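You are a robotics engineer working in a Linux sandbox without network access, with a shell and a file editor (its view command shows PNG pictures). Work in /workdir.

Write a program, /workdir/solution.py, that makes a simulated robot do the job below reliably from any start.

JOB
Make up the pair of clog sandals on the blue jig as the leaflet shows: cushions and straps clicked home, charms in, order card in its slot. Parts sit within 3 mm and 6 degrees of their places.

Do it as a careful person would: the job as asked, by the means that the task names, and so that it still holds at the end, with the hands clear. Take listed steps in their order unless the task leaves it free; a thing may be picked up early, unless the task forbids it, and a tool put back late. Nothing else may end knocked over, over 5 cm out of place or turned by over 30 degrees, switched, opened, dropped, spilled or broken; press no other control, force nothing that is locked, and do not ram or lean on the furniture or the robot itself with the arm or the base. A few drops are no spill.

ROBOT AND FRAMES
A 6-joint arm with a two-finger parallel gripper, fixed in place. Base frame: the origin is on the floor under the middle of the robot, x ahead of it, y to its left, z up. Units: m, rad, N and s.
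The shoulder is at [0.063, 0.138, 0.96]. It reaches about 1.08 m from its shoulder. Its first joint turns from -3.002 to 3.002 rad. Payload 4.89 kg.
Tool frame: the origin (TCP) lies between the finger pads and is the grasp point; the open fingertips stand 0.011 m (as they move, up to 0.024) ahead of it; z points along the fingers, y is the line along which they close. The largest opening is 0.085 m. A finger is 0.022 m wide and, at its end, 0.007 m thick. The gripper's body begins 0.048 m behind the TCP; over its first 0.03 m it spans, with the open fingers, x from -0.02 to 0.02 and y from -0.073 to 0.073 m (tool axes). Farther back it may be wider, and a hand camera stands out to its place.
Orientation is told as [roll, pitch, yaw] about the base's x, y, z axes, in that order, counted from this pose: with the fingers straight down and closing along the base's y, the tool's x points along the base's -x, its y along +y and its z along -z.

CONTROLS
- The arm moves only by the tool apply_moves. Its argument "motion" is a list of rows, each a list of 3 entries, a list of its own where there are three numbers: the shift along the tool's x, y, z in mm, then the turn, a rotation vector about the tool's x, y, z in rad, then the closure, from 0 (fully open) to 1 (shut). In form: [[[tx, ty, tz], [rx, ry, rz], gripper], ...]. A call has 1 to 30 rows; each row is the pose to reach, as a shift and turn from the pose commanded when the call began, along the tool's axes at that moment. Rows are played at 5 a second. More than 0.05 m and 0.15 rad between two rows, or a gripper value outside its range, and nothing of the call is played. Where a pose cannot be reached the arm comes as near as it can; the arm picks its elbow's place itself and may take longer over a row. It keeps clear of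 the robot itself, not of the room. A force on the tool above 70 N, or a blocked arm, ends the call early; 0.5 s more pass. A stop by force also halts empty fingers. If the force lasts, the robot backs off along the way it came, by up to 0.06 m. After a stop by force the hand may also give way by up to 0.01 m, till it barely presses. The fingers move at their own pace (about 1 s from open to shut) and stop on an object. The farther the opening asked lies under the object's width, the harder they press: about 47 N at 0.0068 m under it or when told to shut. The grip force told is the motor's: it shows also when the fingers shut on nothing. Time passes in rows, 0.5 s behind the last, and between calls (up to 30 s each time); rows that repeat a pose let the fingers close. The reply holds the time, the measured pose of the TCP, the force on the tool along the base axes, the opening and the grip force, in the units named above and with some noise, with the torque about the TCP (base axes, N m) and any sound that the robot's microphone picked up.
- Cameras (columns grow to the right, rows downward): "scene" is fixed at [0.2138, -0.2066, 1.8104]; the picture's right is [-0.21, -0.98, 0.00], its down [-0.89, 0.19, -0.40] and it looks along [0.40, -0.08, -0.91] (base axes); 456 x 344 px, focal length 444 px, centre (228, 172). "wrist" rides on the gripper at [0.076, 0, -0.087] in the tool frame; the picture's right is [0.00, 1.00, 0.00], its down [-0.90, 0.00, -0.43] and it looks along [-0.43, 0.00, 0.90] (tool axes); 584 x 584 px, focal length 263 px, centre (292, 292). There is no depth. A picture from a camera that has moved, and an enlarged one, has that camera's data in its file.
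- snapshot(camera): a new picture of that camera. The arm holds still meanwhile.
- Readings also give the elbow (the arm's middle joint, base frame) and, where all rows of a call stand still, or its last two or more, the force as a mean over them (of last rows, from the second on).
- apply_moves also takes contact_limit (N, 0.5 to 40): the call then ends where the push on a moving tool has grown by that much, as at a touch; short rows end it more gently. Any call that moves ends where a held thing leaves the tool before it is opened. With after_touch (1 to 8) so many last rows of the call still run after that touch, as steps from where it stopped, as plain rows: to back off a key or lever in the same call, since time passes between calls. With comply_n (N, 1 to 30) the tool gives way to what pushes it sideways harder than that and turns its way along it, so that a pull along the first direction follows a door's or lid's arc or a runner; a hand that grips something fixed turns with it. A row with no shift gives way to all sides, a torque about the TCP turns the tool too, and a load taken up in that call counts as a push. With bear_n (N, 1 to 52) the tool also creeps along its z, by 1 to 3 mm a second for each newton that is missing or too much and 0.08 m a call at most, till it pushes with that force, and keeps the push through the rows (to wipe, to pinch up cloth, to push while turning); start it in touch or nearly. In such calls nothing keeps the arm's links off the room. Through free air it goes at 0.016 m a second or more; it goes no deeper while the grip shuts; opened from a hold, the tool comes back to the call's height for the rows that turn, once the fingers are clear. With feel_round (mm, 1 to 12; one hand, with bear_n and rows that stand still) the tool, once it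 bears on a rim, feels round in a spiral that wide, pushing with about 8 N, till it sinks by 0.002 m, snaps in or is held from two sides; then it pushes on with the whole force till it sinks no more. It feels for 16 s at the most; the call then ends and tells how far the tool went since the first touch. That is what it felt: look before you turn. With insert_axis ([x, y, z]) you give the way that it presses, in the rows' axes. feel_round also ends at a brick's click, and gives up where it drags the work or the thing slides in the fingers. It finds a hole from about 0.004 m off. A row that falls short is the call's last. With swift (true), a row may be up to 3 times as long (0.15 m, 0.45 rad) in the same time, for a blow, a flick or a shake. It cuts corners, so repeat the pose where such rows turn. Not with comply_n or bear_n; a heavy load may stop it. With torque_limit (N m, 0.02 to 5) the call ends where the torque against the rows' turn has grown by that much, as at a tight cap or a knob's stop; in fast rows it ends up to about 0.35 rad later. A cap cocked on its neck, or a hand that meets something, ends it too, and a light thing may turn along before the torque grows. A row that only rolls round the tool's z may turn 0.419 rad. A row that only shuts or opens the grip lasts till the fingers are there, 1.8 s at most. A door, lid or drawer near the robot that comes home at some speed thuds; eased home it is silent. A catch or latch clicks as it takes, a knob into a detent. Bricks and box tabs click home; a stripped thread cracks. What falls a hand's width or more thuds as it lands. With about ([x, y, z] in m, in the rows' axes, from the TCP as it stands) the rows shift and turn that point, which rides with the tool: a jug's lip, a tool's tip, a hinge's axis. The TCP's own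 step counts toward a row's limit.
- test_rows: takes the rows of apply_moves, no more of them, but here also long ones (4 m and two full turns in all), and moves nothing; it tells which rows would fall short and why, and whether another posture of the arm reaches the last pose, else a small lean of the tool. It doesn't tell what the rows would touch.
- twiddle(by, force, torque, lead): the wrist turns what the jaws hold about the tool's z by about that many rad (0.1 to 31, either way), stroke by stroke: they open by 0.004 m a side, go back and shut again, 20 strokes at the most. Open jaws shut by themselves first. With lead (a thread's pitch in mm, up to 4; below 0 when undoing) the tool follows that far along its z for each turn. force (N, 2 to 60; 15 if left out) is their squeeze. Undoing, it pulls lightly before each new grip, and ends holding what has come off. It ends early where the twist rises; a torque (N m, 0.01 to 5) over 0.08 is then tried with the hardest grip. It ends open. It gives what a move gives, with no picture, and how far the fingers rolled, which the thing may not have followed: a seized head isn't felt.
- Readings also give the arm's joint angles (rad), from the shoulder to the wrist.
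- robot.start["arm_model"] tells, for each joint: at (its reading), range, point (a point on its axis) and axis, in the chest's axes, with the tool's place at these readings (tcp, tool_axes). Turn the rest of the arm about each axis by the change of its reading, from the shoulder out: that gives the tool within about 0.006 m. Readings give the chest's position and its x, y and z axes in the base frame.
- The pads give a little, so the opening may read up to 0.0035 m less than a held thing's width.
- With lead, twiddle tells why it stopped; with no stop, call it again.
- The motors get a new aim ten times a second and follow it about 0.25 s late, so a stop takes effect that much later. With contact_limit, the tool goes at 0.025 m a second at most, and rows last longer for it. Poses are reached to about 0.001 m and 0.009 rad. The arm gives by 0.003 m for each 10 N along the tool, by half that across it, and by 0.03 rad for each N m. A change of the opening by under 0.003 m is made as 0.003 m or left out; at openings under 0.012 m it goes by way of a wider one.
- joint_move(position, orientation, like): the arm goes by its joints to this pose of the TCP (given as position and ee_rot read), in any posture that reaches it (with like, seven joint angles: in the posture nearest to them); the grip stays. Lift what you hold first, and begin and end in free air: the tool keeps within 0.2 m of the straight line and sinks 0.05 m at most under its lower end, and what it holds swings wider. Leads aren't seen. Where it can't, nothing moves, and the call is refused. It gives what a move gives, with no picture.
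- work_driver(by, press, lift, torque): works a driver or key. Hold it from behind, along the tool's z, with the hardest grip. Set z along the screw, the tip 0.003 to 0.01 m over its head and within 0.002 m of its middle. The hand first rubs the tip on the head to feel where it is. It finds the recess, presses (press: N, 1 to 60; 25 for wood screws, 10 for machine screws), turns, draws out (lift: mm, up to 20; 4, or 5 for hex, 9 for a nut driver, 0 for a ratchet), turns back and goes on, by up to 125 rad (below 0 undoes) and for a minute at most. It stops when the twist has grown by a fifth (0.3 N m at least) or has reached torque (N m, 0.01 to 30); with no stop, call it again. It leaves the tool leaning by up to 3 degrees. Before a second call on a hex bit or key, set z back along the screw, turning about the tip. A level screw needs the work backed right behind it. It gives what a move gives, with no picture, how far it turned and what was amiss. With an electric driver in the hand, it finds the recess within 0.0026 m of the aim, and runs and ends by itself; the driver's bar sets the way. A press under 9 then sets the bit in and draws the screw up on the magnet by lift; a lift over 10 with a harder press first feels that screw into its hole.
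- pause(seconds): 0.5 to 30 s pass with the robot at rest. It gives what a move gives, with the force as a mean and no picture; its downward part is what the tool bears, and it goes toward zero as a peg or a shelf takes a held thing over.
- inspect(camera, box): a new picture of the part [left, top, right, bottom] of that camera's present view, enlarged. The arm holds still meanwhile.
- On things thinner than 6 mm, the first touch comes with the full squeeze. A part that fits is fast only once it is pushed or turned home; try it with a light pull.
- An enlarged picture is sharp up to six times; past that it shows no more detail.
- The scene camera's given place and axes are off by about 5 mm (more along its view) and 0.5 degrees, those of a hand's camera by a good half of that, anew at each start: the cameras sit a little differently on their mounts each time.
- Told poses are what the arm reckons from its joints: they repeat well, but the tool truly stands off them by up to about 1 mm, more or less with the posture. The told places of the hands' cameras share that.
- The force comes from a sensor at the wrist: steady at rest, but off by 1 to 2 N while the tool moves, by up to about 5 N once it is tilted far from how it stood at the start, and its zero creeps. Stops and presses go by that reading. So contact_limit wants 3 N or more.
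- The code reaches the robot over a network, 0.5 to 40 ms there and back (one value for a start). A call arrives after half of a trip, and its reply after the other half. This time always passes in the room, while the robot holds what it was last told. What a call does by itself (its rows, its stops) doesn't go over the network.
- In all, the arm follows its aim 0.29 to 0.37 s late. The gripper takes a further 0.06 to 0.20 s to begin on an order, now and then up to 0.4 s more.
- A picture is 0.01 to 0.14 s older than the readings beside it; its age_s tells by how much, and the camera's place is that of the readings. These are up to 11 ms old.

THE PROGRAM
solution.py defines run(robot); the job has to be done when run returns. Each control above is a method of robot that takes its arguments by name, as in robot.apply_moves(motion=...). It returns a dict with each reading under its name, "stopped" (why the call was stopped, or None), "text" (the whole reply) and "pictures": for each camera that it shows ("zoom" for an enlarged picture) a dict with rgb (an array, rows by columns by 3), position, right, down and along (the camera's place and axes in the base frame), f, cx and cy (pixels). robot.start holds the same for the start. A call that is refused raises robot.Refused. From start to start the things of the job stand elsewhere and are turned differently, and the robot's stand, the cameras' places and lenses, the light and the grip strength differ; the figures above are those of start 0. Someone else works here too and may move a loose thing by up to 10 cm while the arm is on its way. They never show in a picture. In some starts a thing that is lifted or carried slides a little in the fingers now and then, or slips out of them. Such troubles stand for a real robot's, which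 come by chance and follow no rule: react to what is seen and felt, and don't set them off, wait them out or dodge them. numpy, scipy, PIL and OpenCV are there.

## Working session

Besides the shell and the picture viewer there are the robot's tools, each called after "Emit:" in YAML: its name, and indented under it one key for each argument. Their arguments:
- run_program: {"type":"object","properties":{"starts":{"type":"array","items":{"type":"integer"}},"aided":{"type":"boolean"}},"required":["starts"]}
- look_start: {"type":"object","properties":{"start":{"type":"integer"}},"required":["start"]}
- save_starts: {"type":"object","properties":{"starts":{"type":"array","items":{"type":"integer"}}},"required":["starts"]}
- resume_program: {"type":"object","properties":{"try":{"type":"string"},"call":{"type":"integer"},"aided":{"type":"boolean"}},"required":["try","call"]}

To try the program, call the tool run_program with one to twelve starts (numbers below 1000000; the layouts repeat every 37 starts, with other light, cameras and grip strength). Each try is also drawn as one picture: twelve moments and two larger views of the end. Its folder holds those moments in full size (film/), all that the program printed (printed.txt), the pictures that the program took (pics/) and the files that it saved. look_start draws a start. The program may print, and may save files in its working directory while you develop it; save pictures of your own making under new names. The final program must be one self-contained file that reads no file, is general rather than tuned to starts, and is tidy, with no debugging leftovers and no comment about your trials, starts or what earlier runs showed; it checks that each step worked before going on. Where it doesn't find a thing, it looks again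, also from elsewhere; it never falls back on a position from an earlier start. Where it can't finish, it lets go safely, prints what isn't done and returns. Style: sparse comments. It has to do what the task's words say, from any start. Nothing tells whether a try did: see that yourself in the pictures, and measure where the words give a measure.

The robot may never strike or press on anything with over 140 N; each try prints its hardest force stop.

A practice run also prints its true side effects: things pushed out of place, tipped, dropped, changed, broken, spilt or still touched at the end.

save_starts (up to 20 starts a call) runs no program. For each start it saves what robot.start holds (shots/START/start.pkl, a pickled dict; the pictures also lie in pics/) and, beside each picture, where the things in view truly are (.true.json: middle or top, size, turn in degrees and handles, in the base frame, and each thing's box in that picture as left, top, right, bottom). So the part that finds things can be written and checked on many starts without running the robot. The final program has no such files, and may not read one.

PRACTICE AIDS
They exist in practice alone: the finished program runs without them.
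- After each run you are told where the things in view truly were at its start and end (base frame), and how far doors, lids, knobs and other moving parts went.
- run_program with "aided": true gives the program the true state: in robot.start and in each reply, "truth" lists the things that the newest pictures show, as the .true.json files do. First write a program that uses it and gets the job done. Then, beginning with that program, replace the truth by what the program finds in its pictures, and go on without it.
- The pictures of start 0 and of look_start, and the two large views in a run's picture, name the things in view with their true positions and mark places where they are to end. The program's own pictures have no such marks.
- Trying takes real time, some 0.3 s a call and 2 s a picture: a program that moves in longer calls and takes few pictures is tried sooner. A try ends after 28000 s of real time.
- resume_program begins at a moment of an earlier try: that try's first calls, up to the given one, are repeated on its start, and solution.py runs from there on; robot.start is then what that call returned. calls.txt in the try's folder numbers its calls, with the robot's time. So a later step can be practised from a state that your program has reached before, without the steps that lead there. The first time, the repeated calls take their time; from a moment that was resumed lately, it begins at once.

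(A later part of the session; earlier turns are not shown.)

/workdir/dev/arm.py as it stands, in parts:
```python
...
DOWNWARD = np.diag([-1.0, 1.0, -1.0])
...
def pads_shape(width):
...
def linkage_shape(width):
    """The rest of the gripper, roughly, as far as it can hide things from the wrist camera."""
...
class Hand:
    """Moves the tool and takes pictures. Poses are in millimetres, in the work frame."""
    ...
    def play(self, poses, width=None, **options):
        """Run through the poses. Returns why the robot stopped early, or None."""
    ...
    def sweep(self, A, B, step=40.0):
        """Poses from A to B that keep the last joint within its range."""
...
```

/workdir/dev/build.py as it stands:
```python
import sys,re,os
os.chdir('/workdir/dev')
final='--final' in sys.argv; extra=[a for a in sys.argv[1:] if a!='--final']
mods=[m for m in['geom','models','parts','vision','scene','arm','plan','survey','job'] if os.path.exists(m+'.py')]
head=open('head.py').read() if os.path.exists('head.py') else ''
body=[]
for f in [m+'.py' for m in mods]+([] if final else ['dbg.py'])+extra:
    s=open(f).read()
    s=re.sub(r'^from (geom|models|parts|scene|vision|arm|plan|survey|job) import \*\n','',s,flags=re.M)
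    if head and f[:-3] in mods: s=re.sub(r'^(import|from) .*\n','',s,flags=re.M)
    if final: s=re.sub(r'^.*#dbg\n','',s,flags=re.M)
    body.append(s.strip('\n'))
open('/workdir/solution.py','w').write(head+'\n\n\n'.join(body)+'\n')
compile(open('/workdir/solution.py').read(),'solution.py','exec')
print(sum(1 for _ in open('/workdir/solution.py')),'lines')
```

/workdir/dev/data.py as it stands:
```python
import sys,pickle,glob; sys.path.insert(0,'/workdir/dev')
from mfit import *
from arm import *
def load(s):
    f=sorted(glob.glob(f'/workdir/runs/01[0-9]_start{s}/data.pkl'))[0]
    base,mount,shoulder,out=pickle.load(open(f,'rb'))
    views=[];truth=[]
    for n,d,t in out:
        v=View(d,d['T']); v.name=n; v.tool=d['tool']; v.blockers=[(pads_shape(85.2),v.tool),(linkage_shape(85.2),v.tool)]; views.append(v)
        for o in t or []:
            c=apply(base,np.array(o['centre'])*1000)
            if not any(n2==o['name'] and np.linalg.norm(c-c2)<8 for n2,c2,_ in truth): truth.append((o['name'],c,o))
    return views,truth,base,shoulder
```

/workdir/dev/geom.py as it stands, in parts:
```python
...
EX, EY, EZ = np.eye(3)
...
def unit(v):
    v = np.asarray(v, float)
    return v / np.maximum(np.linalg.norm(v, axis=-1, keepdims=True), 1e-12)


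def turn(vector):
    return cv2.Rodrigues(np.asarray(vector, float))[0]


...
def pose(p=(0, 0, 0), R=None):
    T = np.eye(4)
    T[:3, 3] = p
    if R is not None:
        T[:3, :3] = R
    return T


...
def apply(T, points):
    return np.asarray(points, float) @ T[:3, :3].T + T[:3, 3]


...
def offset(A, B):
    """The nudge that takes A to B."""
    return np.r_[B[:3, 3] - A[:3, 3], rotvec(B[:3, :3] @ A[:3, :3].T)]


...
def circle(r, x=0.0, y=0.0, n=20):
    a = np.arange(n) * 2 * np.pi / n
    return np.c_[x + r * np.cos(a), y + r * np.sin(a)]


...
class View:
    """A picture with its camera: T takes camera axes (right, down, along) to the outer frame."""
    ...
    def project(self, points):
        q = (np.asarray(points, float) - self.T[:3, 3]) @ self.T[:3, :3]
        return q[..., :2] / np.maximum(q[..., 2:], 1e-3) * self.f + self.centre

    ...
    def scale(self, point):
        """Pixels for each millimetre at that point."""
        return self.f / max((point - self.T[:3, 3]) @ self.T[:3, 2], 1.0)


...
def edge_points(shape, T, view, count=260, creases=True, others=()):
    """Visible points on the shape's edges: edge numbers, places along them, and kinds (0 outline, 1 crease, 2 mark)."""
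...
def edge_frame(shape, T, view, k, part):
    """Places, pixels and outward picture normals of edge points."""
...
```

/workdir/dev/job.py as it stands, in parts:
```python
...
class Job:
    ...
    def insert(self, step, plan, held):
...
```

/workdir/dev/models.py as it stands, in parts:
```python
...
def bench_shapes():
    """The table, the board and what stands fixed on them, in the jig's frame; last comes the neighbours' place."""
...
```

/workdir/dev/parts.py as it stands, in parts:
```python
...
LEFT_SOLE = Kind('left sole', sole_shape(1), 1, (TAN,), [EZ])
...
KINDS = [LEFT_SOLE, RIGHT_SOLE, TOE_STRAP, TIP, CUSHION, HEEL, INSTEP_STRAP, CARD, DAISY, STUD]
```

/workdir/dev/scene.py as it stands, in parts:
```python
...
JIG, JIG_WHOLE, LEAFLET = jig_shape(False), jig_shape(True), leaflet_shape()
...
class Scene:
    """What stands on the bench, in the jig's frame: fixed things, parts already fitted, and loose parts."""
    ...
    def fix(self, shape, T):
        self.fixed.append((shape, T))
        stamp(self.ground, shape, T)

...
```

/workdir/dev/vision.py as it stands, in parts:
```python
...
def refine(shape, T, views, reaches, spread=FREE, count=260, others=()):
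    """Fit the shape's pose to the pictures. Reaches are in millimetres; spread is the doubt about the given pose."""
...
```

```bash
cd /workdir; cat dev/scene.py
```

```text
from vision import *
from scipy.optimize import linprog

# For each paint, against the board: mean brightness, redness and yellowness (as logarithms), their spreads,
# and how redness follows brightness and yellowness follows both.
COLOURS = {
    BLACK: (-0.98, -0.07, -0.21, 0.185, 0.03, 0.032, -0.04, -0.06, 0.96),
    BROWN: (-0.51, 0.12, -0.06, 0.224, 0.044, 0.044, -0.19, -0.27, 1.27),
    TAN: (-0.31, 0.19, 0.27, 0.138, 0.022, 0.053, -0.02, -0.08, 1),
    CREAM: (0.29, -0.09, -0.16, 0.109, 0.024, 0.021, -0.01, -0.02, 0.27),
    RED: (-0.71, 0.67, -0.02, 0.345, 0.155, 0.077, -0.17, -0.29, -0.21),
    LEATHER: (-0.92, 0.29, 0.23, 0.379, 0.069, 0.088, -0.2, -0.23, 1.38),
    WHITE: (0.33, -0.14, -0.26, 0.164, 0.021, 0.024, -0.07, -0.1, 0.8),
    YELLOW: (0, 0, 0.52, 0.151, 0.027, 0.157, -0.1, -1.07, 4.38),
    GOLD: (-0.41, 0.07, 0.57, 0.384, 0.051, 0.151, -0.24, -0.82, 1.98),
    STEEL: (-0.7, -0.02, -0.09, 0.667, 0.053, 0.051, -0.06, -0.06, 1.98),
    KHAKI: (-0.18, -0.02, 0.09, 0.264, 0.046, 0.05, -0.24, -0.23, 0.25),
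    SHADE: (-0.34, 0, -0.01, 0.302, 0.025, 0.031, -0.15, -0.27, 0.99),
    BLUE: (-0.36, -0.22, -0.44, 0.138, 0.023, 0.024, 0.04, 0.06, 0.57),
    PINE: (0.01, -0.01, -0.01, 0.162, 0.018, 0.028, -0.07, -0.11, 0.89),
    OAK: (-0.14, 0.08, 0.04, 0.204, 0.026, 0.048, -0.16, -0.29, 1.45),
    GREY: (0.26, -0.16, -0.28, 0.124, 0.013, 0.019, -0.01, -0.02, 0.01),
    FLOOR: (-0.5, -0.01, -0.03, 0.174, 0.025, 0.034, -0.06, -0.11, 0.88)}
MAP_CORNER, MAP_SIZE = np.array([-420.0, -800.0]), (1000, 1560)
JIG, JIG_WHOLE, LEAFLET = jig_shape(False), jig_shape(True), leaflet_shape()


def tints(view):
    log = np.log(cv2.GaussianBlur(view.rgb.astype(np.float32), (0, 0), 1.0) + 8)
    return np.stack([log.mean(2), log[..., 0] - log[..., 1], log[..., 1] - log[..., 2]])


def likeness(tint, paint):
    light, red, yellow, s_light, s_red, s_yellow, red_by_light, yellow_by_light, yellow_by_red = COLOURS[paint]
    a = tint[0] - light
    b = tint[1] - red - red_by_light * a
    c = tint[2] - yellow - yellow_by_light * a - yellow_by_red * b
    t = 1 / (1 + ((a / s_light) ** 2 + (b / s_red) ** 2 + (c / s_yellow) ** 2) / 5)
    return (t * t) ** 2 / (s_light * s_red * s_yellow)


def stamp(heights, shape, T):
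    """Raise a height map of 1 mm cells to the shape's upper side."""
    triangles = apply(T, shape.triangles) - np.r_[MAP_CORNER, 0]
    normals = unit(shape.normals @ T[:3, :3].T)
    for t, n in zip(triangles[normals[:, 2] > 0.02], normals[normals[:, 2] > 0.02]):
        x0, y0 = np.maximum(np.floor(t.min(0)[:2]), 0).astype(int)
        x1, y1 = np.minimum(np.ceil(t.max(0)[:2]) + 1, heights.shape).astype(int)
        if x1 > x0 and y1 > y0:
            inside = np.zeros((x1 - x0, y1 - y0), np.uint8)
            cv2.fillConvexPoly(inside, np.int32((t[:, 1::-1] - [y0, x0]) * 16), 1, 8, 4)
            x, y = np.ogrid[x0:x1, y0:y1]
            z = np.clip(t[0, 2] - (n[0] * (x - t[0, 0]) + n[1] * (y - t[0, 1])) / n[2], t[:, 2].min(), t[:, 2].max())
            np.maximum(heights[x0:x1, y0:y1], z, out=heights[x0:x1, y0:y1], where=inside > 0, casting='unsafe')
    return heights


def height_at(heights, points):
    x, y = (np.clip(np.rint(points[..., i] - MAP_CORNER[i]), 0, heights.shape[i] - 1).astype(int) for i in (0, 1))
    return heights[x, y]


class Thing:
    def __init__(self, kind, T, score=0.0):
        self.kind, self.T, self.score = kind, T, score

    @property
    def middle(self):
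        return apply(self.T, self.kind.middle)

    def points(self):
        return apply(self.T, self.kind.shape.vertices)


class Scene:
    """What stands on the bench, in the jig's frame: fixed things, parts already fitted, and loose parts."""

    def __init__(self):
        self.fixed, self.fitted, self.loose = [], [], []
        self.ground = np.full(MAP_SIZE, -200, np.float32)
        self.board, self.richness = None, 1.0
        for shape in bench_shapes() + [JIG_WHOLE]:
            self.fix(shape, np.eye(4))

    def fix(self, shape, T):
        self.fixed.append((shape, T))
        stamp(self.ground, shape, T)

    def fit_in(self, thing):
        self.fitted.append(thing)
        stamp(self.ground, thing.kind.shape, thing.T)

    def backdrop(self, view):
        """The paint that each pixel would show with no loose part about."""
        paints = np.full(view.rgb.shape[:2], FLOOR, np.uint8)
        for shape, T in self.fixed + [(thing.kind.shape, thing.T) for thing in self.fitted]:
            draw(paints, shape, T, view)
        for shape, T in view.blockers:
            draw(paints, shape, T, view, paint=OTHER)
        return paints

    def learn_light(self, views):
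        pairs = [(tints(view), self.backdrop(view)) for view in views]
        self.board, table = (np.median(np.concatenate([tint[:, paints == paint] for tint, paints in pairs], 1), 1)
                             for paint in (PINE, GREY))
        self.richness = float(np.clip(np.linalg.norm((self.board - table)[1:]) / 0.32, 0.6, 1.5))

    def weigh(self, view):
        """Give the view, for each paint, the log odds that a pixel shows it rather than the backdrop."""
        paints = self.backdrop(view)
        tint = (tints(view) - self.board[:, None, None]) / np.float32([1, self.richness, self.richness])[:, None, None]
        known = np.isin(paints, (PINE, GREY, BLUE))
        if known.mean() > 0.2:
            usual = np.array([COLOURS.get(paint, [0])[0] for paint in range(OTHER + 1)])
            tint[0] -= 0.7 * np.percentile(tint[0][known] - usual[paints[known]], 60)
        like = {paint: likeness(tint, paint) for paint in COLOURS}
        anything = sum(like[paint] for paint in range(BLUE)) / BLUE
        backdrop, blur = np.zeros_like(anything), np.ones((5, 5), np.uint8)
        for paint in np.unique(paints):
            near = cv2.dilate(np.uint8(paints == paint), blur) > 0
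            np.maximum(backdrop, like[paint] if paint != OTHER else anything * 4, out=backdrop, where=near)
        rest = 0.85 * backdrop + 0.15 * anything + 0.5
        view.odds = [np.clip(np.log((like[paint] + 0.1) / rest), -3, 3) for paint in range(BLUE)]
        for odds in view.odds:
            odds[paints == OTHER] = np.minimum(odds[paints == OTHER], 0)
        view.searchable = (cv2.dilate(np.uint8(paints != FLOOR), np.ones((25, 25), np.uint8)) > 0) & (paints != OTHER)
        return view

    def gaps(self, kind, T):
        """The part's surface points and their heights over what is fixed under them."""
        points = apply(T, kind.dust)
        under = np.min([height_at(self.ground, points + d) for d in (EX, -EX, EY, -EY)], 0)
        return points, points[:, 2] - np.maximum(under, TABLE)

    def rest(self, kind, T):
        return pose(T[:3, 3] - EZ * self.gaps(kind, T)[1].min(), T[:3, :3])

    def lay(self, kind, T):
        """Where the part comes to rest from T under its own weight."""
        for _ in range(5):
            points, gaps = self.gaps(kind, T)
            centre = apply(T, kind.shape.centroid)
            arms = points - centre
            near = gaps < gaps.min() + 0.12 * kind.size
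            rows = np.c_[np.ones(len(arms)), arms[:, 1], -arms[:, 0]][near]
            dz, rx, ry = linprog([1, 0, 0], -rows, gaps[near], bounds=[(None, None), (-0.1, 0.1), (-0.1, 0.1)]).x
            T = pose(centre + dz * EZ, turn([rx, ry, 0])) @ pose(-centre) @ T
            if np.hypot(rx, ry) < 0.01:
                break
        return T

    def neighbours(self, kind, T):
        middle = apply(T, kind.middle)
        return [(thing.kind.shape, thing.T) for thing in self.loose + self.fitted if thing.T is not T
                and np.linalg.norm(thing.middle - middle) < (thing.kind.size + kind.size) / 2 + 15]

    def guesses(self, kind, view, pixel, reach, count=3):
        """The poses whose silhouettes match the picture best near that pixel."""
        spot = view.on_plane(pixel, 10)
        spot = view.on_plane(pixel, 10 + max(height_at(self.ground, spot), TABLE))
        zoom = min(1.0, np.clip(55 / kind.size, 0.55, 1.6) / view.scale(spot))
        half = np.abs(view.project(spot + 0.5 * kind.size * np.r_[np.eye(3), -np.eye(3)]) - pixel).max() * 1.15
        side, pad = int(2 * half * zoom) + 2, int(reach * zoom) + 1
        corner = pixel - side / 2 / zoom
        warp = np.float32([[zoom, 0, 0], [0, zoom, 0]])
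        warp[:, 2] = (0.5 - corner) * zoom - 0.5 + pad

        def cut(image, outside):
            return cv2.warpAffine(cv2.GaussianBlur(image, (0, 0), 0.6 / zoom), warp, (side + 2 * pad,) * 2, borderValue=outside)

        odds = [cut(view.odds[kind.paints[0]], -0.3), cut(np.max([view.odds[paint] for paint in kind.paints[1:] or kind.paints], 0), -0.3)]
        field = [0.5 * cv2.GaussianBlur(layer, (0, 0), 0.8) for layer in edge_field(cut(view.tone, 0))]
        found = []
        for R in kind.lies:
            T = pose(spot - R @ kind.middle, R)
            canvas = draw(np.full((side, side), OTHER, np.uint8), kind.shape, T, view, corner, zoom)
            masks = [np.float32(canvas == kind.paints[0]), np.float32(np.isin(canvas, kind.paints[1:]))]
            outline = outline_field(np.float32(canvas != OTHER))
            score = cv2.matchTemplate(np.dstack(odds + field), np.dstack(masks + [12 * e for e in outline]), cv2.TM_CCORR)
            _, best, _, at = cv2.minMaxLoc(score)
            found.append((best, R, pixel + (np.array(at) - pad) / zoom))
        poses = []
        for _, R, at in sorted(found, key=lambda f: -f[0]):
            if len(poses) < count and all(angle(R[:, 2], P[:3, 2]) > 25 or (not kind.small and angle(R[:, 1], P[:3, 1]) > 25) for P in poses):
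                middle = spot
                for _ in range(3):
                    T = self.rest(kind, pose(middle - R @ kind.middle, R))
                    middle = view.on_plane(at, apply(T, kind.middle)[2])
                poses.append(pose(middle - R @ kind.middle, R))
        return poses

    def judge(self, kind, T, views, others):
        """How well a pose explains the pictures, by its edges and its colours; 1 is about perfect."""
        edges, seen = agreement(kind.shape, T, views, 200, self.fixed[2:7] + others)
        colour = []
        for view in views:
            scale = view.scale(T[:3, 3])
            pixels = view.project(apply(T, kind.shape.vertices))
            low = np.maximum(pixels.min(0) - 8 * scale, 0).astype(int)
            high = np.minimum(pixels.max(0) + 8 * scale, view.rgb.shape[1::-1]).astype(int)
            window = np.s_[low[1]:high[1], low[0]:high[0]]
            canvas = np.full(np.maximum(high - low, 0)[::-1], FLOOR, np.uint8)
            if canvas.size == 0:
                continue
            for shape, To in others:
                draw(canvas, shape, To, view, low, paint=OTHER)
            draw(canvas, kind.shape, T, view, low)
            away = cv2.distanceTransform(np.uint8(canvas >= FLOOR), cv2.DIST_L2, 3)
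            ring = (canvas == FLOOR) & (away > max(1.5, 0.7 * scale)) & (away < 7 * scale)
            total = area = 0
            for paint in kind.paints:
                signs, weight = np.tanh(view.odds[paint][window] / 2), 4 if kind is DAISY and paint != WHITE else 1
                total, area = total + weight * signs[canvas == paint].sum(), area + weight * (canvas == paint).sum()
            total -= (np.max([view.odds[paint][window][ring] for paint in (kind.paints if kind.small else kind.telling)], 0) > 1.5).sum()
            colour.append(total / max(area, 1))
        return 0.7 * edges + 0.4 * np.mean(colour or [0]) - 0.5 * max(0, 0.3 - seen)

    def settle(self, kind, T, views, reaches=None):
        """A part near that pose, fitted to those of the pictures that show it; one at rest is preferred."""
        views = [view for view in views if view.contains(view.project(apply(T, kind.middle)), 8)]
        if not views:
            return Thing(kind, T, -1)
        others, reaches = self.neighbours(kind, T), reaches or kind.reaches

        def fit(T, reaches, height, tilt):
            spread = np.array([10, 10, height, tilt, tilt, 0.5])
            return refine(kind.shape, T, views, reaches, spread, 200, self.fixed[2:7] + others).T

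        free = fit(T, reaches, *((6, 0.3) if len(views) > 1 else (1, 0.1)))
        afloat = np.clip(abs(self.gaps(kind, free)[1].min()) - 3, 0, 15) * (kind is not CARD)
        found = [Thing(kind, free, self.judge(kind, free, views, others) - 0.04 - 0.02 * afloat)]
        if found[0].score < 0.25:
            return found[0]
        middle, tried = apply(free, kind.middle), []
        for R in kind.stances(free[:3, :3]) + [free[:3, :3]] * (not kind.small):
            T = self.lay(kind, pose(middle - R @ kind.middle, R))
            if all(angle(T[2, :3], P[2, :3]) > 2 for P in tried):
                tried.append(T)
                T = fit(self.lay(kind, fit(T, reaches[-3:-1], 0.05, 0.003)), reaches[-1:], 0.2, 0.005)
                found.append(Thing(kind, T, self.judge(kind, T, views, others)))
        return max(found, key=lambda thing: thing.score)

    def identify(self, kind, view, pixel, reach, views):
        poses = self.guesses(kind, view, pixel, reach, 4 if kind.small else 3)
        if kind is DAISY:
            poses += [T @ spin(EZ, 22.5) for T in poses]
        return max((self.settle(kind, T, views) for T in poses), key=lambda thing: thing.score)

    def seeds(self, kind, view):
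        """Patches of the kind's paints that no known part explains: middle pixel and size."""
        mask = np.uint8((np.max([view.odds[paint] for paint in kind.telling], 0) > 1.2) & view.searchable)
        known = np.zeros_like(mask)
        for thing in self.loose:
            draw(known, thing.kind.shape, thing.T, view, paint=1)
        scale = view.scale(view.on_plane(np.array(mask.shape) / 2, 0))
        grow = np.ones((2 * int(2.5 * scale) + 1,) * 2, np.uint8)
        mask = cv2.morphologyEx(mask, cv2.MORPH_OPEN, np.ones((max(2, int(1.5 * scale)),) * 2)) & (1 - cv2.dilate(known, grow))
        _, _, stats, _ = cv2.connectedComponentsWithStats(cv2.morphologyEx(mask, cv2.MORPH_CLOSE, grow))
        return [(s[:2] + s[2:4] / 2, s[2:4].max() / scale, s[4] / scale ** 2, scale) for s in stats[1:] if s[4] > kind.least * scale ** 2]

    def missing(self, kind):
        return kind.count - sum(thing.kind is kind for thing in self.loose + self.fitted)

    def admit(self, thing):
        points = thing.points()
        for other in self.loose:
            near = np.linalg.norm(other.middle - thing.middle) < 0.3 * (thing.kind.size + other.kind.size)
            if near and (other.kind.small == thing.kind.small) and np.linalg.norm(other.middle - thing.middle) < 12 + 8 * (not thing.kind.small):
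                return False
        self.loose.append(thing)
        return True

    def search(self, views, kinds=KINDS):
        """Add the loose parts that show in these pictures."""
        doubtful = []
        for kind in kinds:
            tried = []
            if kind is CARD and self.missing(CARD):
                doubtful.append(self.settle(CARD, pose([147, -200, 3]), views))
                if doubtful[-1].score > SURE:
                    self.admit(doubtful.pop())
            while self.missing(kind) > 0:
                seeds = [(view, *seed) for view in views for seed in self.seeds(kind, view)]
                seeds = [s for s in seeds if not any(s[0] is v and np.linalg.norm(s[1] - p) < 3 for v, p in tried)]
                seeds.sort(key=lambda s: -min(s[3], 6 * kind.least) * (1.5 - np.abs(s[1] / len(s[0].rgb) * 2 - 1).max()))
                for view, pixel, extent, area, scale in seeds[:14 - len(tried)]:
                    tried.append((view, pixel))
                    best = self.identify(kind, view, pixel, (abs(kind.size - extent) / 2 + 4) * scale, views)
                    self.log.append((best, area))  #dbg
                    if best.score > SURE and self.admit(best):
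                        break
                    doubtful.append(best)
                else:
                    break
        for thing in sorted(doubtful, key=lambda thing: -thing.score):
            if thing.score > LIKELY and self.missing(thing.kind) > 0:
                self.admit(thing)


SURE, LIKELY = 0.68, 0.42
Scene.log = []  #dbg


def edge_field(tone):
    """Edge strength, levelled off, times the cosine and sine of twice the edge's direction."""
    root = np.sqrt(np.maximum(tone, 0))
    dx, dy = (cv2.Sobel(root, cv2.CV_32F, *d, scale=1 / 8) for d in ((1, 0), (0, 1)))
    xx, yy, xy = ((a * b).sum(2) for a, b in ((dx, dx), (dy, dy), (dx, dy)))
    norm = xx + yy + 0.03 ** 2
    return [(xx - yy) / norm, 2 * xy / norm]


def outline_field(mask):
    dx, dy = (cv2.Sobel(mask, cv2.CV_32F, *d, scale=1 / 8) for d in ((1, 0), (0, 1)))
    norm = np.sqrt(dx * dx + dy * dy) + 1e-6
    return [(dx * dx - dy * dy) / norm, 2 * dx * dy / norm]


def find_leaflet(view):
    """The leaflet's stand, from the pattern of its twelve pictures."""
    face = pose(-3 * EZ) @ spin(EY, -60)
    cells = [(x, y, 0) for x in (40, 128, 215) for y in (-150, -50, 50, 150)]
    dark = np.concatenate([np.add(cells, d) for d in ((0, 0, 0), (-12, 0, 0), (0, -22, 0), (0, 22, 0))])
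    light = np.concatenate([np.add(cells, d) for d in ((-24, -40, 0), (-24, 40, 0), (24, -42, 0), (24, 42, 0))])
    grey = cv2.GaussianBlur(view.rgb.mean(2).astype(np.float32), (0, 0), 1.5)
    x, y = np.meshgrid(np.arange(180, 290, 5), np.arange(-130, 131, 5))
    shifts = level(np.c_[x.ravel(), y.ravel()], 0)
    best = []
    for yaw in range(-16, 17, 2):
        a, b = (sample(grey, view.project(shifts[:, None] + apply(spin(EZ, yaw) @ face, p))) for p in (light, dark))
        score = np.tanh((a - b) / 40).mean(1)
        best.append((score.max(), pose(shifts[score.argmax()]) @ spin(EZ, yaw)))
    score, T = max(best, key=lambda b: b[0])
    return refine(LEAFLET, T, [view], (6, 4), np.array([4, 4, 1e-3, 1e-4, 1e-4, 0.02])).T if score > 0.4 else None
```

```bash
cd /workdir; cat dev/survey.py; grep -n -A1 -E "^\s*(def|class) " dev/geom.py | grep -E 'def |class |"""' | cut -c1-170; cat tmp/show.py; sed -n 1,61p dev/mfit.py | grep -n -A12 "def overlay"; python3 -c "
import json;d=json.load(open('shots/3/pics/000_scene.true.json'));print(str(d)[:1500])"
```

```text
from plan import *
from scipy.optimize import least_squares


def blue_patches(view):
    """Outlines of the bluest patches in a picture, whatever the colour of the light."""
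    rgb = cv2.GaussianBlur(view.rgb.astype(np.float32), (0, 0), 1.2) + 4
    cast = np.where((rgb.mean(2) < 170) & (rgb.mean(2) > 25), np.log(rgb[..., 2] / rgb[..., 0]), -9)
    patches = []
    for drop in (0.2, 0.3, 0.12):
        mask = cv2.morphologyEx(np.uint8(cast > np.percentile(cast, 99) - drop), cv2.MORPH_OPEN, np.ones((5, 5)))
        outlines = cv2.findContours(mask, cv2.RETR_EXTERNAL, cv2.CHAIN_APPROX_NONE)[0]
        patches += [c[:, 0].astype(float) for c in sorted(outlines, key=cv2.contourArea, reverse=True)[:2] if len(c) > 60]
    return patches


def jig_in(view):
    """The jig's pose if the whole of it shows in this picture; its height follows from its size."""
    for outline in blue_patches(view):
        eye = view.T[:3, 3]
        flat = view.on_plane(outline, eye[2] - 400)[:, :2].astype(np.float32)
        centre, size, turned = cv2.minAreaRect(flat)
        if not view.contains(outline).all() or abs(max(size) / min(size) - 1.25) > 0.08:
            continue
        if cv2.contourArea(cv2.convexHull(flat)) < 0.93 * size[0] * size[1]:
            continue
        top = eye + (np.r_[centre, eye[2] - 400] - eye) * np.sqrt(300 * 240 / (size[0] * size[1]))
        yaw = turned + (90 if size[1] > size[0] else 0)
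        fits = [refine(JIG, pose(top - JIG_TOP * EZ) @ spin(EZ, yaw + flip), [view], (8, 5, 3, 2), FLAT)
                for flip in (0, 180)]
        best = max(fits, key=lambda fit: fit.score)
        if best.score > 0.6:
            return best.T
    return None


def find_jig(hand):
    shoulder, scene = hand.arm.shoulder, hand.robot.start['pictures']['scene']
    scene = View(scene, picture_pose(scene))
    aims = [scene.on_plane(outline, shoulder[2] - 200).mean(0) for outline in blue_patches(scene)[:2]]
    aims = [aim for aim in aims if 300 < np.linalg.norm(aim - shoulder) < 1000]
    aims += [shoulder + turn(EZ * a) @ [600, 0, 0] for a in (-0.5, 0, -1, 0.5, -1.5, 1)]
    for aim in aims:
        for _ in range(2):
            above = hand.arm.with_roll(np.r_[aim[:2], shoulder[2] + 130], -EZ, 0.0)
            raised = pose(np.r_[hand.aim[:2, 3], above[2, 3]], hand.aim[:3, :3])
            hand.play(hand.line(raised) + hand.sweep(raised, above) + [above])
            view = hand.look()
            T = jig_in(view)
            if T is not None:
                return T
            patches = blue_patches(view)
            if not patches:
                break
            aim = view.on_plane(patches[0], shoulder[2] - 200).mean(0)
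            if not 300 < np.linalg.norm(aim - shoulder) < 900:
                break
    return None


def calibrate(hand):
    """Find the camera's true mount from the fingertips and from several views of the jig, and the jig with it."""
    marks, views = np.array([[20, -75, 15], [20, 75, 15], [150, -75, 15], [150, 75, 15]]), []
    for x, y, z, yaw in ((20, 0, 150, 0), (60, 130, 130, 0), (60, -130, 130, 0), (170, 0, 190, 0),
                         (60, 0, 130, 80), (60, 0, 130, -80)):
        T = pose([x, y, z], turn(EZ * np.radians(yaw)) @ DOWNWARD)
        hand.play(hand.sweep(hand.aim, T) + [T])
        views.append(hand.look(marks, 8))
        if len(views) == 1:
            pads = pads_shape(FULL_OPEN)
            fingers = hand.look(apply(hand.T, pads.vertices), 6)
            fingers.blockers = fingers.blockers[1:]
    hand.told_error = np.mean([view.told_error for view in views], 0)
    tools = [nudge(view.tool, -hand.told_error) for view in [fingers] + views]
    for view, tool in zip([fingers] + views, tools):
        view.blockers = [(shape, tool) for shape, _ in view.blockers]
    shapes = [pads] + [JIG] * len(views)

    def arrange(x):
        for view, tool in zip([fingers] + views, tools):
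            view.T = tool @ MOUNT @ pose(x[:3], turn(x[3:6] / 100))
        return [tools[0]] + [pose(x[6:9], turn(EZ * x[9] / 100))] * len(views)

    def misfit(x):
        out = []
        for i, (view, T, (points, targets, normal, weight)) in enumerate(zip([fingers] + views, arrange(x), matches)):
            error = ((view.project(apply(T, points)) - targets) * normal).sum(1)
            out.append(error * np.sqrt(weight) * (1.0 if i == 0 else 0.5))
        return np.concatenate(out + [x * 0.1])

    x = np.zeros(10)
    for reach in (None, 6, 4, 3, 3):
        matches = []
        for view, shape, T in zip([fingers] + views, shapes, arrange(x)):
            shift = slide(shape, T, view, 40) if reach is None else 0.0
            points, *rest = match_edges(shape, T, view, reach or 8, shift, 500)
            matches.append((apply(inv(T), points), *rest))
        x = least_squares(misfit, x, loss='soft_l1' if reach is None else 'cauchy', f_scale=0.5).x
    hand.mount = MOUNT @ pose(x[:3], turn(x[3:6] / 100))
    jig = arrange(x)[1]
    return jig, float(np.median(np.abs(misfit(x))))
9:def unit(v):
14:def turn(vector):
18:def rotvec(R):
22:def pose(p=(0, 0, 0), R=None):
30:def spin(axis, degrees):
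34:def inv(T):
38:def apply(T, points):
42:def nudge(T, step):
43-    """Shift T by step[:3] and turn it about its own origin by step[3:], in the outer axes."""
47:def offset(A, B):
48-    """The nudge that takes A to B."""
52:def angle(a, b):
56:def level(outline, z):
61:def circle(r, x=0.0, y=0.0, n=20):
66:def rectangle(x0, x1, y0, y1):
70:class Shape:
71-    """A triangle mesh with its edges and the outlines of marks and holes on it."""
73:    def __init__(self):
76:    def loft(self, rings, paint=0):
99:    def box(self, x0, x1, y0, y1, z0, z1, paint=0):
102:    def lathe(self, profile, x=0.0, y=0.0, n=20, paint=0):
105:    def mark(self, ring, normal=EZ, closed=True):
110:    def done(self):
122:    def dust(self, step):
123-        """Points all over the surface, about that far apart, the corners among them."""
131:    def hides(self, eye, points, slack=0.4):
132-        """Which points this shape hides from the eye, all in the shape's frame."""
146:class View:
147-    """A picture with its camera: T takes camera axes (right, down, along) to the outer frame."""
149:    def __init__(self, picture, T):
155:    def project(self, points):
159:    def rays(self, pixels):
163:    def on_plane(self, pixels, z):
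167:    def contains(self, pixels, border=2):
171:    def scale(self, point):
172-        """Pixels for each millimetre at that point."""
176:def sample(image, pixels):
181:def draw(canvas, shape, T, view, corner=(0, 0), zoom=1.0, paint=None):
182-    """Paint the shape into the canvas, which shows the picture from that corner on at that zoom."""
189:    def pixels(q):
205:def edge_points(shape, T, view, count=260, creases=True, others=()):
206-    """Visible points on the shape's edges: edge numbers, places along them, and kinds (0 outline, 1 crease, 2 mark)."""
229:def edge_frame(shape, T, view, k, part):
230-    """Places, pixels and outward picture normals of edge points."""
240:def find_edges(view, pixels, normal, reach, paints=None):
241-    """For each point, how far along its normal the likeliest edge lies, and its contrast."""
import sys; sys.path.insert(0,'/workdir/dev')
from data import *
K={k.name:k for k in KINDS}
def crop(v,c,r,things=(),size=220):
    p=v.project(c); h=r*v.scale(c); z=size/(2*h)
    M=np.float32([[z,0,size/2-z*p[0]],[0,z,size/2-z*p[1]]]); im=cv2.warpAffine(v.rgb,M,(size,size),flags=cv2.INTER_CUBIC)
    for k,T in things:
        kk,part,kind=edge_points(k.shape,T,v,120)
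        if len(kk):
            for q in edge_frame(k.shape,T,v,kk,part)[1]: cv2.circle(im,tuple(np.int32((M@np.r_[q,1])*16)),10,(0,255,0),-1,cv2.LINE_AA,4)
    return im
def grid(ims,nc,name='/workdir/tmp/a.png'):
    ims=list(ims)
    while len(ims)%nc: ims.append(ims[0]*0)
    cv2.imwrite(name,np.vstack([np.hstack(ims[i:i+nc]) for i in range(0,len(ims),nc)])[...,::-1])
if __name__=='__main__':
    ims=[]
    for s in range(10):
        V,truth,_,_=load(s); D=[(K[n],T) for n,T,sc in pickle.load(open(f'tmp/det{s}.pkl','rb'))[0]]
        for n,c,o in truth:
            if 'charm' in n and (o['tilt']>5 or min(np.linalg.norm(apply(T,k.middle)-c) for k,T in D)>5):
                vs=sorted([v for v in V[:9] if v.contains(v.project(c),10)],key=lambda v:np.linalg.norm(v.project(c)-292))[:2]
                for v in (vs*2)[:2]:
                    im=crop(v,c,25,[d for d in D if d[0].size<40],200); cv2.putText(im,'%d t%d %d,%d n%d'%(s,o['tilt'],c[0],c[1],len(vs)),(2,12),0,.45,(0,0,255)); ims.append(im)
    grid(ims,8)
46:def overlay(sh,T,v,im=None,count=500):
47-    im=(255*(v.rgb/255.)**.75).astype(np.uint8) if im is None else im
48-    k,part,kind=edge_points(sh,T,v,count)
49-    if len(k):
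50-        P,px,n=edge_frame(sh,T,v,k,part)
51-        for p,kk in zip(px,kind): cv2.circle(im,tuple(np.int32(np.round(p*16))),14,[(0,255,0),(0,200,255),(255,0,255)][kk],-1,cv2.LINE_AA,4)
52-    return im
53-def sheet(ims,nc=3,size=584,name='/workdir/tmp/a.png'):
54-    out=[]
55-    for im in ims:
56-        c=np.zeros((584,584,3),np.uint8); c[:im.shape[0],:im.shape[1]]=im[:584,:584]; out.append(cv2.resize(c,(size,size),interpolation=cv2.INTER_AREA))
57-    while len(out)%nc: out.append(out[0]*0)
58-    cv2.imwrite(name,np.vstack([np.hstack(out[i:i+nc]) for i in range(0,len(out),nc)])[...,::-1])
{'time_s': 0.0, 'things': [{'name': 'pinned heel tip', 'centre': [0.773, 0.024, 0.771], 'size': [0.058, 0.056, 0.045], 'yaw': 58.0, 'tilt': 0, 'foot_top_z': [0.749, 0.794], 'box': [130, 156, 151, 175]}, {'name': 'clog heel', 'centre': [0.854, -0.091, 0.757], 'size': [0.058, 0.056, 0.016], 'yaw': 174.0, 'tilt': 0, 'foot_top_z': [0.749, 0.765], 'box': [159, 123, 178, 143]}, {'name': 'left clog sole', 'centre': [0.757, -0.127, 0.769], 'size': [0.237, 0.08, 0.04], 'yaw': -45.0, 'tilt': 0, 'foot_top_z': [0.749, 0.789], 'box': [166, 123, 210, 187]}, {'name': 'daisy charm', 'centre': [0.855, -0.279, 0.759], 'size': [0.021, 0.021, 0.02], 'yaw': 130.0, 'tilt': 0, 'foot_top_z': [0.749, 0.768], 'box': [218, 110, 225, 117]}, {'name': 'pinned heel tip', 'centre': [0.288, -0.583, 0.769], 'size': [0.058, 0.056, 0.045], 'yaw': -83.0, 'tilt': 11, 'foot_top_z': [0.74, 0.799], 'box': [367, 230, 389, 251]}, {'name': 'clog heel', 'centre': [0.392, -0.477, 0.757], 'size': [0.058, 0.056, 0.016], 'yaw': -45.0, 'tilt': 0, 'foot_top_z': [0.749, 0.765], 'box': [324, 210, 345, 233]}, {'name': 'right clog sole', 'centre': [0.473, -0.41, 0.769], 'size': [0.237, 0.08, 0.04], 'yaw': -45.0, 'tilt': 0, 'foot_top_z':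 [0.749, 0.789], 'box': [284, 170, 323, 240]}, {'name': 'daisy charm', 'centre': [0.404, -0.577, 0.759], 'size': [0.021, 0.021, 0.02], 'yaw': -154.0, 'tilt': 0, 'foot_top_z': [0.749, 0.768], 'box': [357, 204, 364, 212]}, {'name': 'daisy charm', 'centre': [0.322, -0.508, 0.759], 'size': [0.021, 0.02
```

```bash
cd /workdir; cat > dev/shots.py <<'EOF'
import sys, pickle; sys.path.insert(0,'/workdir/dev')
from job import *
K={k.name:k for k in KINDS}
def load(run):
    extra,shots=pickle.load(open(f'/workdir/runs/{run}/shots.pkl','rb'))
    out={}
    for n,name,data,things in shots:
        out[n]=(name,data,[(K[a],T,s) for a,T,s in things])
    return extra,out
def view_of(d):
    v=View(dict(rgb=cv2.imdecode(d['jpg'],1),f=d['f'],cx=d['cx'],cy=d['cy']),d['T'])
    v.tool,v.width=d['tool'],d['width']; v.blockers=[(pads_shape(v.width),v.tool),(linkage_shape(v.width),v.tool)]
    return v
def over(v,things,size=330,label='',crop=None):
    im=(255*(v.rgb/255.)**.8).astype(np.uint8)
    M=np.float32([[size/len(im),0,0],[0,size/len(im),0]])
    if crop is not None:
        c,r=crop; p=v.project(c); z=size/(2*r*v.scale(c)); M=np.float32([[z,0,size/2-z*p[0]],[0,z,size/2-z*p[1]]])
    im=cv2.warpAffine(im,M,(size,size),flags=cv2.INTER_CUBIC)
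    for k,T,*_ in things:
        sh=getattr(k,'shape',k)
        kk,part,kind=edge_points(sh,T,v,200)
        if len(kk):
            for q in edge_frame(sh,T,v,kk,part)[1]: cv2.circle(im,tuple(np.int32((M@np.r_[q,1])*16)),9,(0,255,0),-1,cv2.LINE_AA,4)
    cv2.putText(im,label,(2,12),0,.42,(0,0,255))
    return im
def grid(ims,nc,name='/workdir/tmp/a.png'):
    ims=list(ims)
    while len(ims)%nc: ims.append(ims[0]*0)
    cv2.imwrite(name,np.vstack([np.hstack(ims[i:i+nc]) for i in range(0,len(ims),nc)])[...,::-1])
def scene_of(extra):
    sc=Scene(); sc.board,sc.richness=extra['board'],extra['richness']; sc.fix(LEAFLET,extra['leaflet']); return sc
if __name__=='__main__':
    # shots.py run:n,n run:n ... [-s size] [-c cols]
    a=sys.argv[1:]; size=int(a[a.index('-s')+1]) if '-s' in a else 330; nc=int(a[a.index('-c')+1]) if '-c' in a else 4
    ims=[]
    for spec in a:
        if ':' not in spec: continue
        run,ns=spec.split(':'); e,S=load(run)
        for n in map(int,ns.split(',')):
            name,data,things=S[n]
            for d in data: ims.append(over(view_of(d),things,size,'%s %d %s %s'%(run[4:],n,name,' '.join('%.2f'%t[2] for t in things[:1]))))
    grid(ims,min(nc,len(ims)))
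EOF
grep shot runs/011_start3/log.txt | grep -E "c(203|204|222|258|335|345|346|364|639|648|63[0-9]) "
```

```text
c203    shot 32 in hand cushion 0.44
c204    shot 33 refit heel tip 0.89
c222    shot 34 refit cushion 0.69
c258    shot 39 refit cushion 0.73
c345    shot 52 in hand instep strap 0.55
c346    shot 53 refit left sole 0.83
c364    shot 54 refit instep strap 0.90
c639    shot 92 in hand order card 0.89
c648    shot 93 refit order card 0.63
```

```bash
cd /workdir; python3 dev/shots.py 011_start3:32,33,39,51,52,54,92,93 -s 380
```

```text
(no output)
```

View /workdir/tmp/a.png

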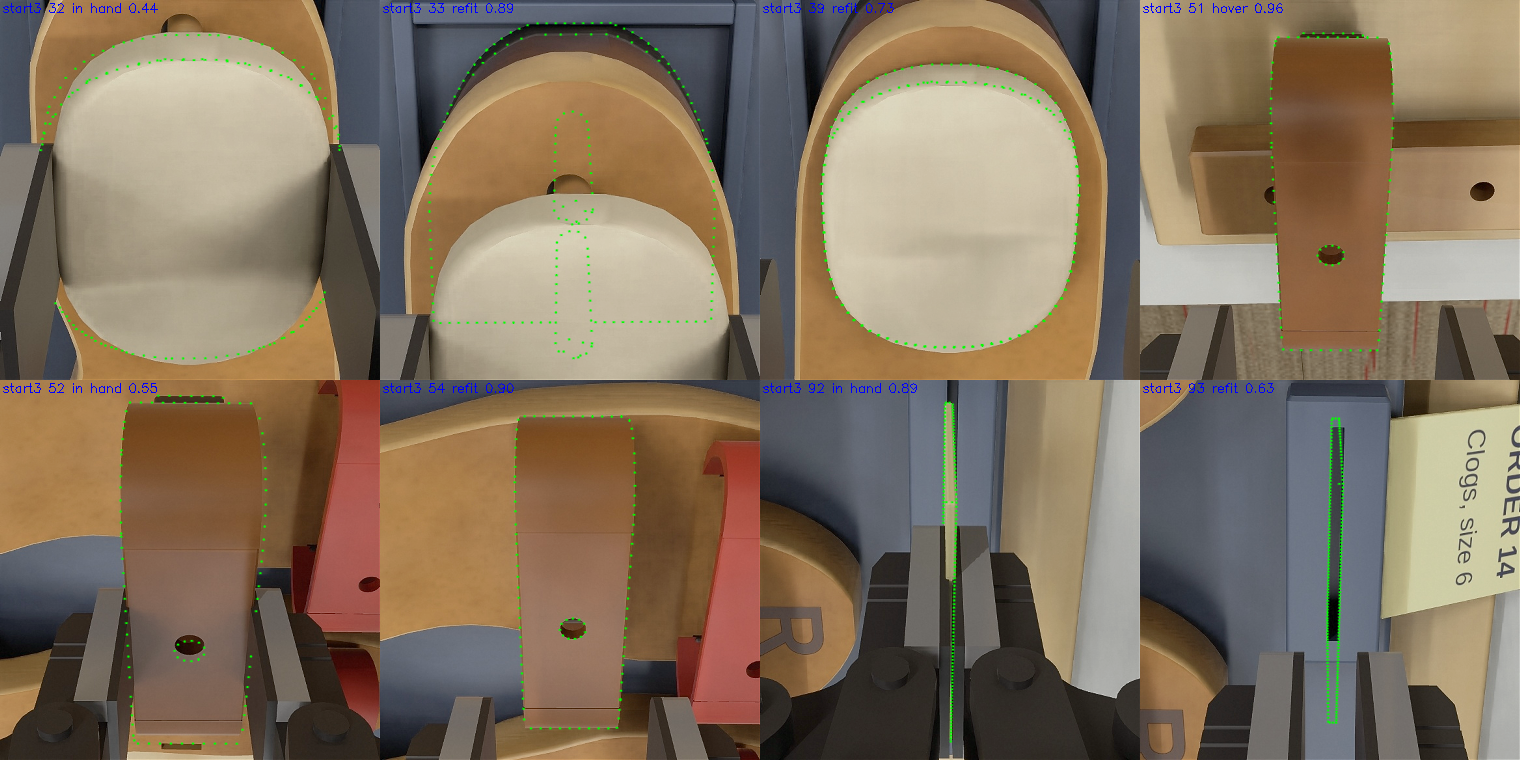

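```bash
cd /workdir; cat > tmp/t1.py <<'EOF'
import sys; sys.path.insert(0,'/workdir/dev')
from shots import *
np.set_printoptions(precision=2,suppress=True,linewidth=160)
e,S=load('011_start3')
for n,(name,data,things) in S.items():
    if name in('refit','in hand'):
        v=view_of(data[0])
        oth=[(k.shape,T) for k,T,s in things]
        f=refine(JIG_WHOLE,np.eye(4),[v],(2.5,1.5,1,.6),np.array([3,3,.01,1e-4,1e-4,1e-4]),600,oth)
        if f.seen>.1: print(n,name,things[0][0].name,f.T[:2,3],round(f.score,2),round(f.seen,2), 'toolx',v.tool[:2,0])
EOF
OMP_NUM_THREADS=1 python3 tmp/t1.py; python3 -c "
import json,glob
n=set()
for f in glob.glob('shots/*/pics/*.true.json'):
    n|={t['name'] for t in json.load(open(f))['things']}
print(n)"; head -5 runs/011_start3/calls.txt
```

```text
5 refit heel tip [-0.02 -0.71] 0.81 0.15 toolx [-0.  1.]
9 refit heel tip [-0.45  0.26] 0.82 0.11 toolx [0.01 1.  ]
13 refit heel tip [ 0.2  -0.37] 0.48 0.17 toolx [-0.99 -0.  ]
14 refit heel [ 0.28 -0.1 ] 0.6 0.15 toolx [-0.99 -0.01]
18 refit heel tip [-0.08  0.4 ] 0.39 0.16 toolx [-1.  0.]
19 refit heel [-0.05  0.57] 0.57 0.15 toolx [-1.   -0.02]
22 in hand left sole [0.38 0.19] 0.79 0.3 toolx [-1.   -0.06]
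23 refit heel tip [-0.82  0.29] 0.03 0.17 toolx [-1.   -0.06]
24 refit left sole [0.18 0.  ] 0.64 0.29 toolx [-1.   -0.07]
27 in hand right sole [ 0.17 -0.02] 0.69 0.34 toolx [-1.    0.06]
28 refit heel tip [-0.43 -0.29] 0.04 0.17 toolx [-1.    0.06]
29 refit right sole [-0.29 -0.09] 0.56 0.32 toolx [-1.    0.06]
33 refit heel tip [ 0.03 -0.53] 0.42 0.16 toolx [-1.  0.]
38 refit heel tip [0.07 0.7 ] 0.46 0.16 toolx [-1. -0.]
43 refit left sole [1.23 0.07] 0.42 0.35 toolx [-0.79 -0.02]
48 refit right sole [1.33 0.29] 0.4 0.34 toolx [-0.71  0.  ]
53 refit left sole [ 0.66 -0.3 ] 0.67 0.46 toolx [-0.02  0.97]
58 refit right sole [-0.37  0.27] 0.49 0.14 toolx [-0.86 -0.01]
93 refit order card [1.84 0.2 ] 0.79 0.14 toolx [-0.01  1.  ]
{'order card', 'clog heel', 'pinned heel tip', 'daisy charm', 'left clog sole', 'instep strap', 'right clog sole', 'stud charm', 'toe strap', 'heel cushion'}
1 3.0 s apply_moves
2 3.0 s snapshot
3 4.9 s apply_moves
4 4.9 s inspect
5 5.0 s inspect
```

```bash
cd /workdir; head -3 runs/011_start3/log.txt | cut -c1-250; cat > tmp/t1.py <<'EOF'
import sys; sys.path.insert(0,'/workdir/dev')
from shots import *
np.set_printoptions(precision=2,suppress=True,linewidth=160)
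e,S=load('011_start3')
for nm,p in dict(lc=(608,-182,808),rc=(529,-262,809),ls=(671,-244,783),rs=(592,-324,783)).items(): print(nm,apply(e['base'],np.array(p,float)))
print(LEFT_SOLE.middle)
B=bench_shapes()
for n,(name,data,things) in S.items():
    if name in('examine','survey'):
      for d in data:
        v=view_of(d)
        oth=[(k.shape,T) for k,T,s in things]
        o=[]
        for nm,sh in (('jig',JIG_WHOLE),('holder',B[2]),('rackL',B[5]),('rackR',B[3])):
            f=refine(sh,np.eye(4),[v],(2.5,1.5,1,.6),np.array([3,3,.01,1e-4,1e-4,1e-4]),600,oth)
            if f.seen>.2 and f.score>.6: o.append('%s %s'%(nm,f.T[:2,3]))
        if o: print(n,things[0][0].name,o)
EOF
OMP_NUM_THREADS=1 python3 tmp/t1.py | tail -32; tail -12 runs/011_start3/text.txt | cut -c1-420 | grep -o -E "^c[0-9]+|chest position: [^|]*|position: [^|]*" | paste - - - | head
```

```text
c15 jig [636.7 -290.3 748.7]r[-0.0 -0.0 -45.0] 0.19 mount [-1.7 1.6 -4.8]r[0.3 0.0 -0.1]
c35    shot 1 survey left sole 0.89 right sole 0.93
c35 missing []
lc [-96.84  56.34  59.33]
rc [-96.17 -56.09  60.33]
ls [-8.45 57.02 34.33]
rs [ -7.78 -55.41  34.33]
[88.15 -1.05 20.  ]
1 left sole ['jig [0.18 0.26]', 'rackL [0.35 0.52]']
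1 left sole ['rackL [0.24 0.05]']
1 left sole ['jig [-0.2  -0.66]', 'rackL [-0.21 -0.01]']
1 left sole ['holder [-0.31 -0.1 ]', 'rackR [-0.66 -0.27]']
1 left sole ['holder [-0.5   0.12]', 'rackR [-0.84 -0.16]']
1 left sole ['rackR [-0.42 -0.49]']
1 left sole ['rackR [-0.12 -0.45]']
6 heel tip ['rackR [-0.42  0.28]']
25 right sole ['holder [ 1.54 -2.06]']
25 right sole ['jig [-0.19  0.09]']
50 instep strap ['rackL [-0.   0.5]']
50 instep strap ['rackL [-1.61  1.16]']
55 instep strap ['rackR [-0.59 -0.7 ]']
55 instep strap ['holder [-0.79 -0.31]', 'rackR [ 0.07 -0.29]']
65 daisy ['rackR [ 0.14 -0.02]']
65 daisy ['rackR [-0.09  0.29]']
65 daisy ['rackR [-0.79  0.17]']
80 stud ['rackL [1.26 1.22]']
85 stud ['rackR [-0.11  0.03]']
85 stud ['rackR [0.92 0.36]']
85 stud ['rackR [-0.1   0.32]']
90 order card ['holder [ 0.3  -0.45]']
c638	position: [0.7323, -0.3871, 0.8473] 	chest position: [0.0, -0.0, 0.9599] 
c639	c640	position: [0.7324, -0.3869, 0.8281] 
chest position: [0.0, -0.0, 0.9599] 	c641	position: [0.7318, -0.3856, 0.8285] 
chest position: [0.0, -0.0, 0.9599] 	c642	position: [0.7327, -0.386, 0.8289] 
chest position: [0.0, -0.0, 0.9599] 	c643	position: [0.7327, -0.386, 0.8289] 
chest position: [0.0, -0.0, 0.9599] 	c644	position: [0.7313, -0.3866, 0.8278] 
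chest position: [0.0, -0.0, 0.9599] 	c645	position: [0.7312, -0.3865, 0.8261] 
chest position: [0.0, -0.0, 0.9599] 	c646	position: [0.7312, -0.3865, 0.8261] 
chest position: [0.0,	c647	position: [0.7313, -0.3866, 0.8656] 
chest position: [0.0, -0.0, 0.9599] 	c648	c649
```

```bash
cd /workdir
cat > dev/ex3.py <<'EOF'
def run(robot):
    hand = Hand(robot)
    T0 = pose([640, -290, 900], DOWNWARD @ turn(EZ * 0.78))
    hand.play(hand.sweep(hand.aim, T0) + [T0] * 2)
    print({k: v for k, v in hand.reply.items() if k not in ('text', 'pictures')})
    def series(name, f):
        out = []
        for k in list(range(0, 13)) + list(range(11, -1, -1)):
            T = f(k * 0.2)
            hand.play([T])
            out.append(offset(T0, hand.T)[:3])
        print(name)
        for a in np.array(out).T:
            print('  ', ' '.join('%4.1f' % v for v in a))
    radial = unit((T0[:3, 3] - hand.arm.shoulder) * [1, 1, 0])
    series('x', lambda d: pose(EX * d) @ T0)
    series('y', lambda d: pose(EY * d) @ T0)
    c = T0[:3, 3] + 242 * EZ
    series('rot x', lambda d: pose(c, turn(-EY * d / 242)) @ pose(-c) @ T0)
    series('rot y', lambda d: pose(c, turn(EX * d / 242)) @ pose(-c) @ T0)
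    def hop(d, ax):
        T = pose(ax * d) @ T0
        hand.play([pose(6 * EZ) @ T, T, T])
        return T
    series('hop x', lambda d: hop(d, EX))
EOF
python3 dev/build.py ex3.py
```

```text
1741 lines
```

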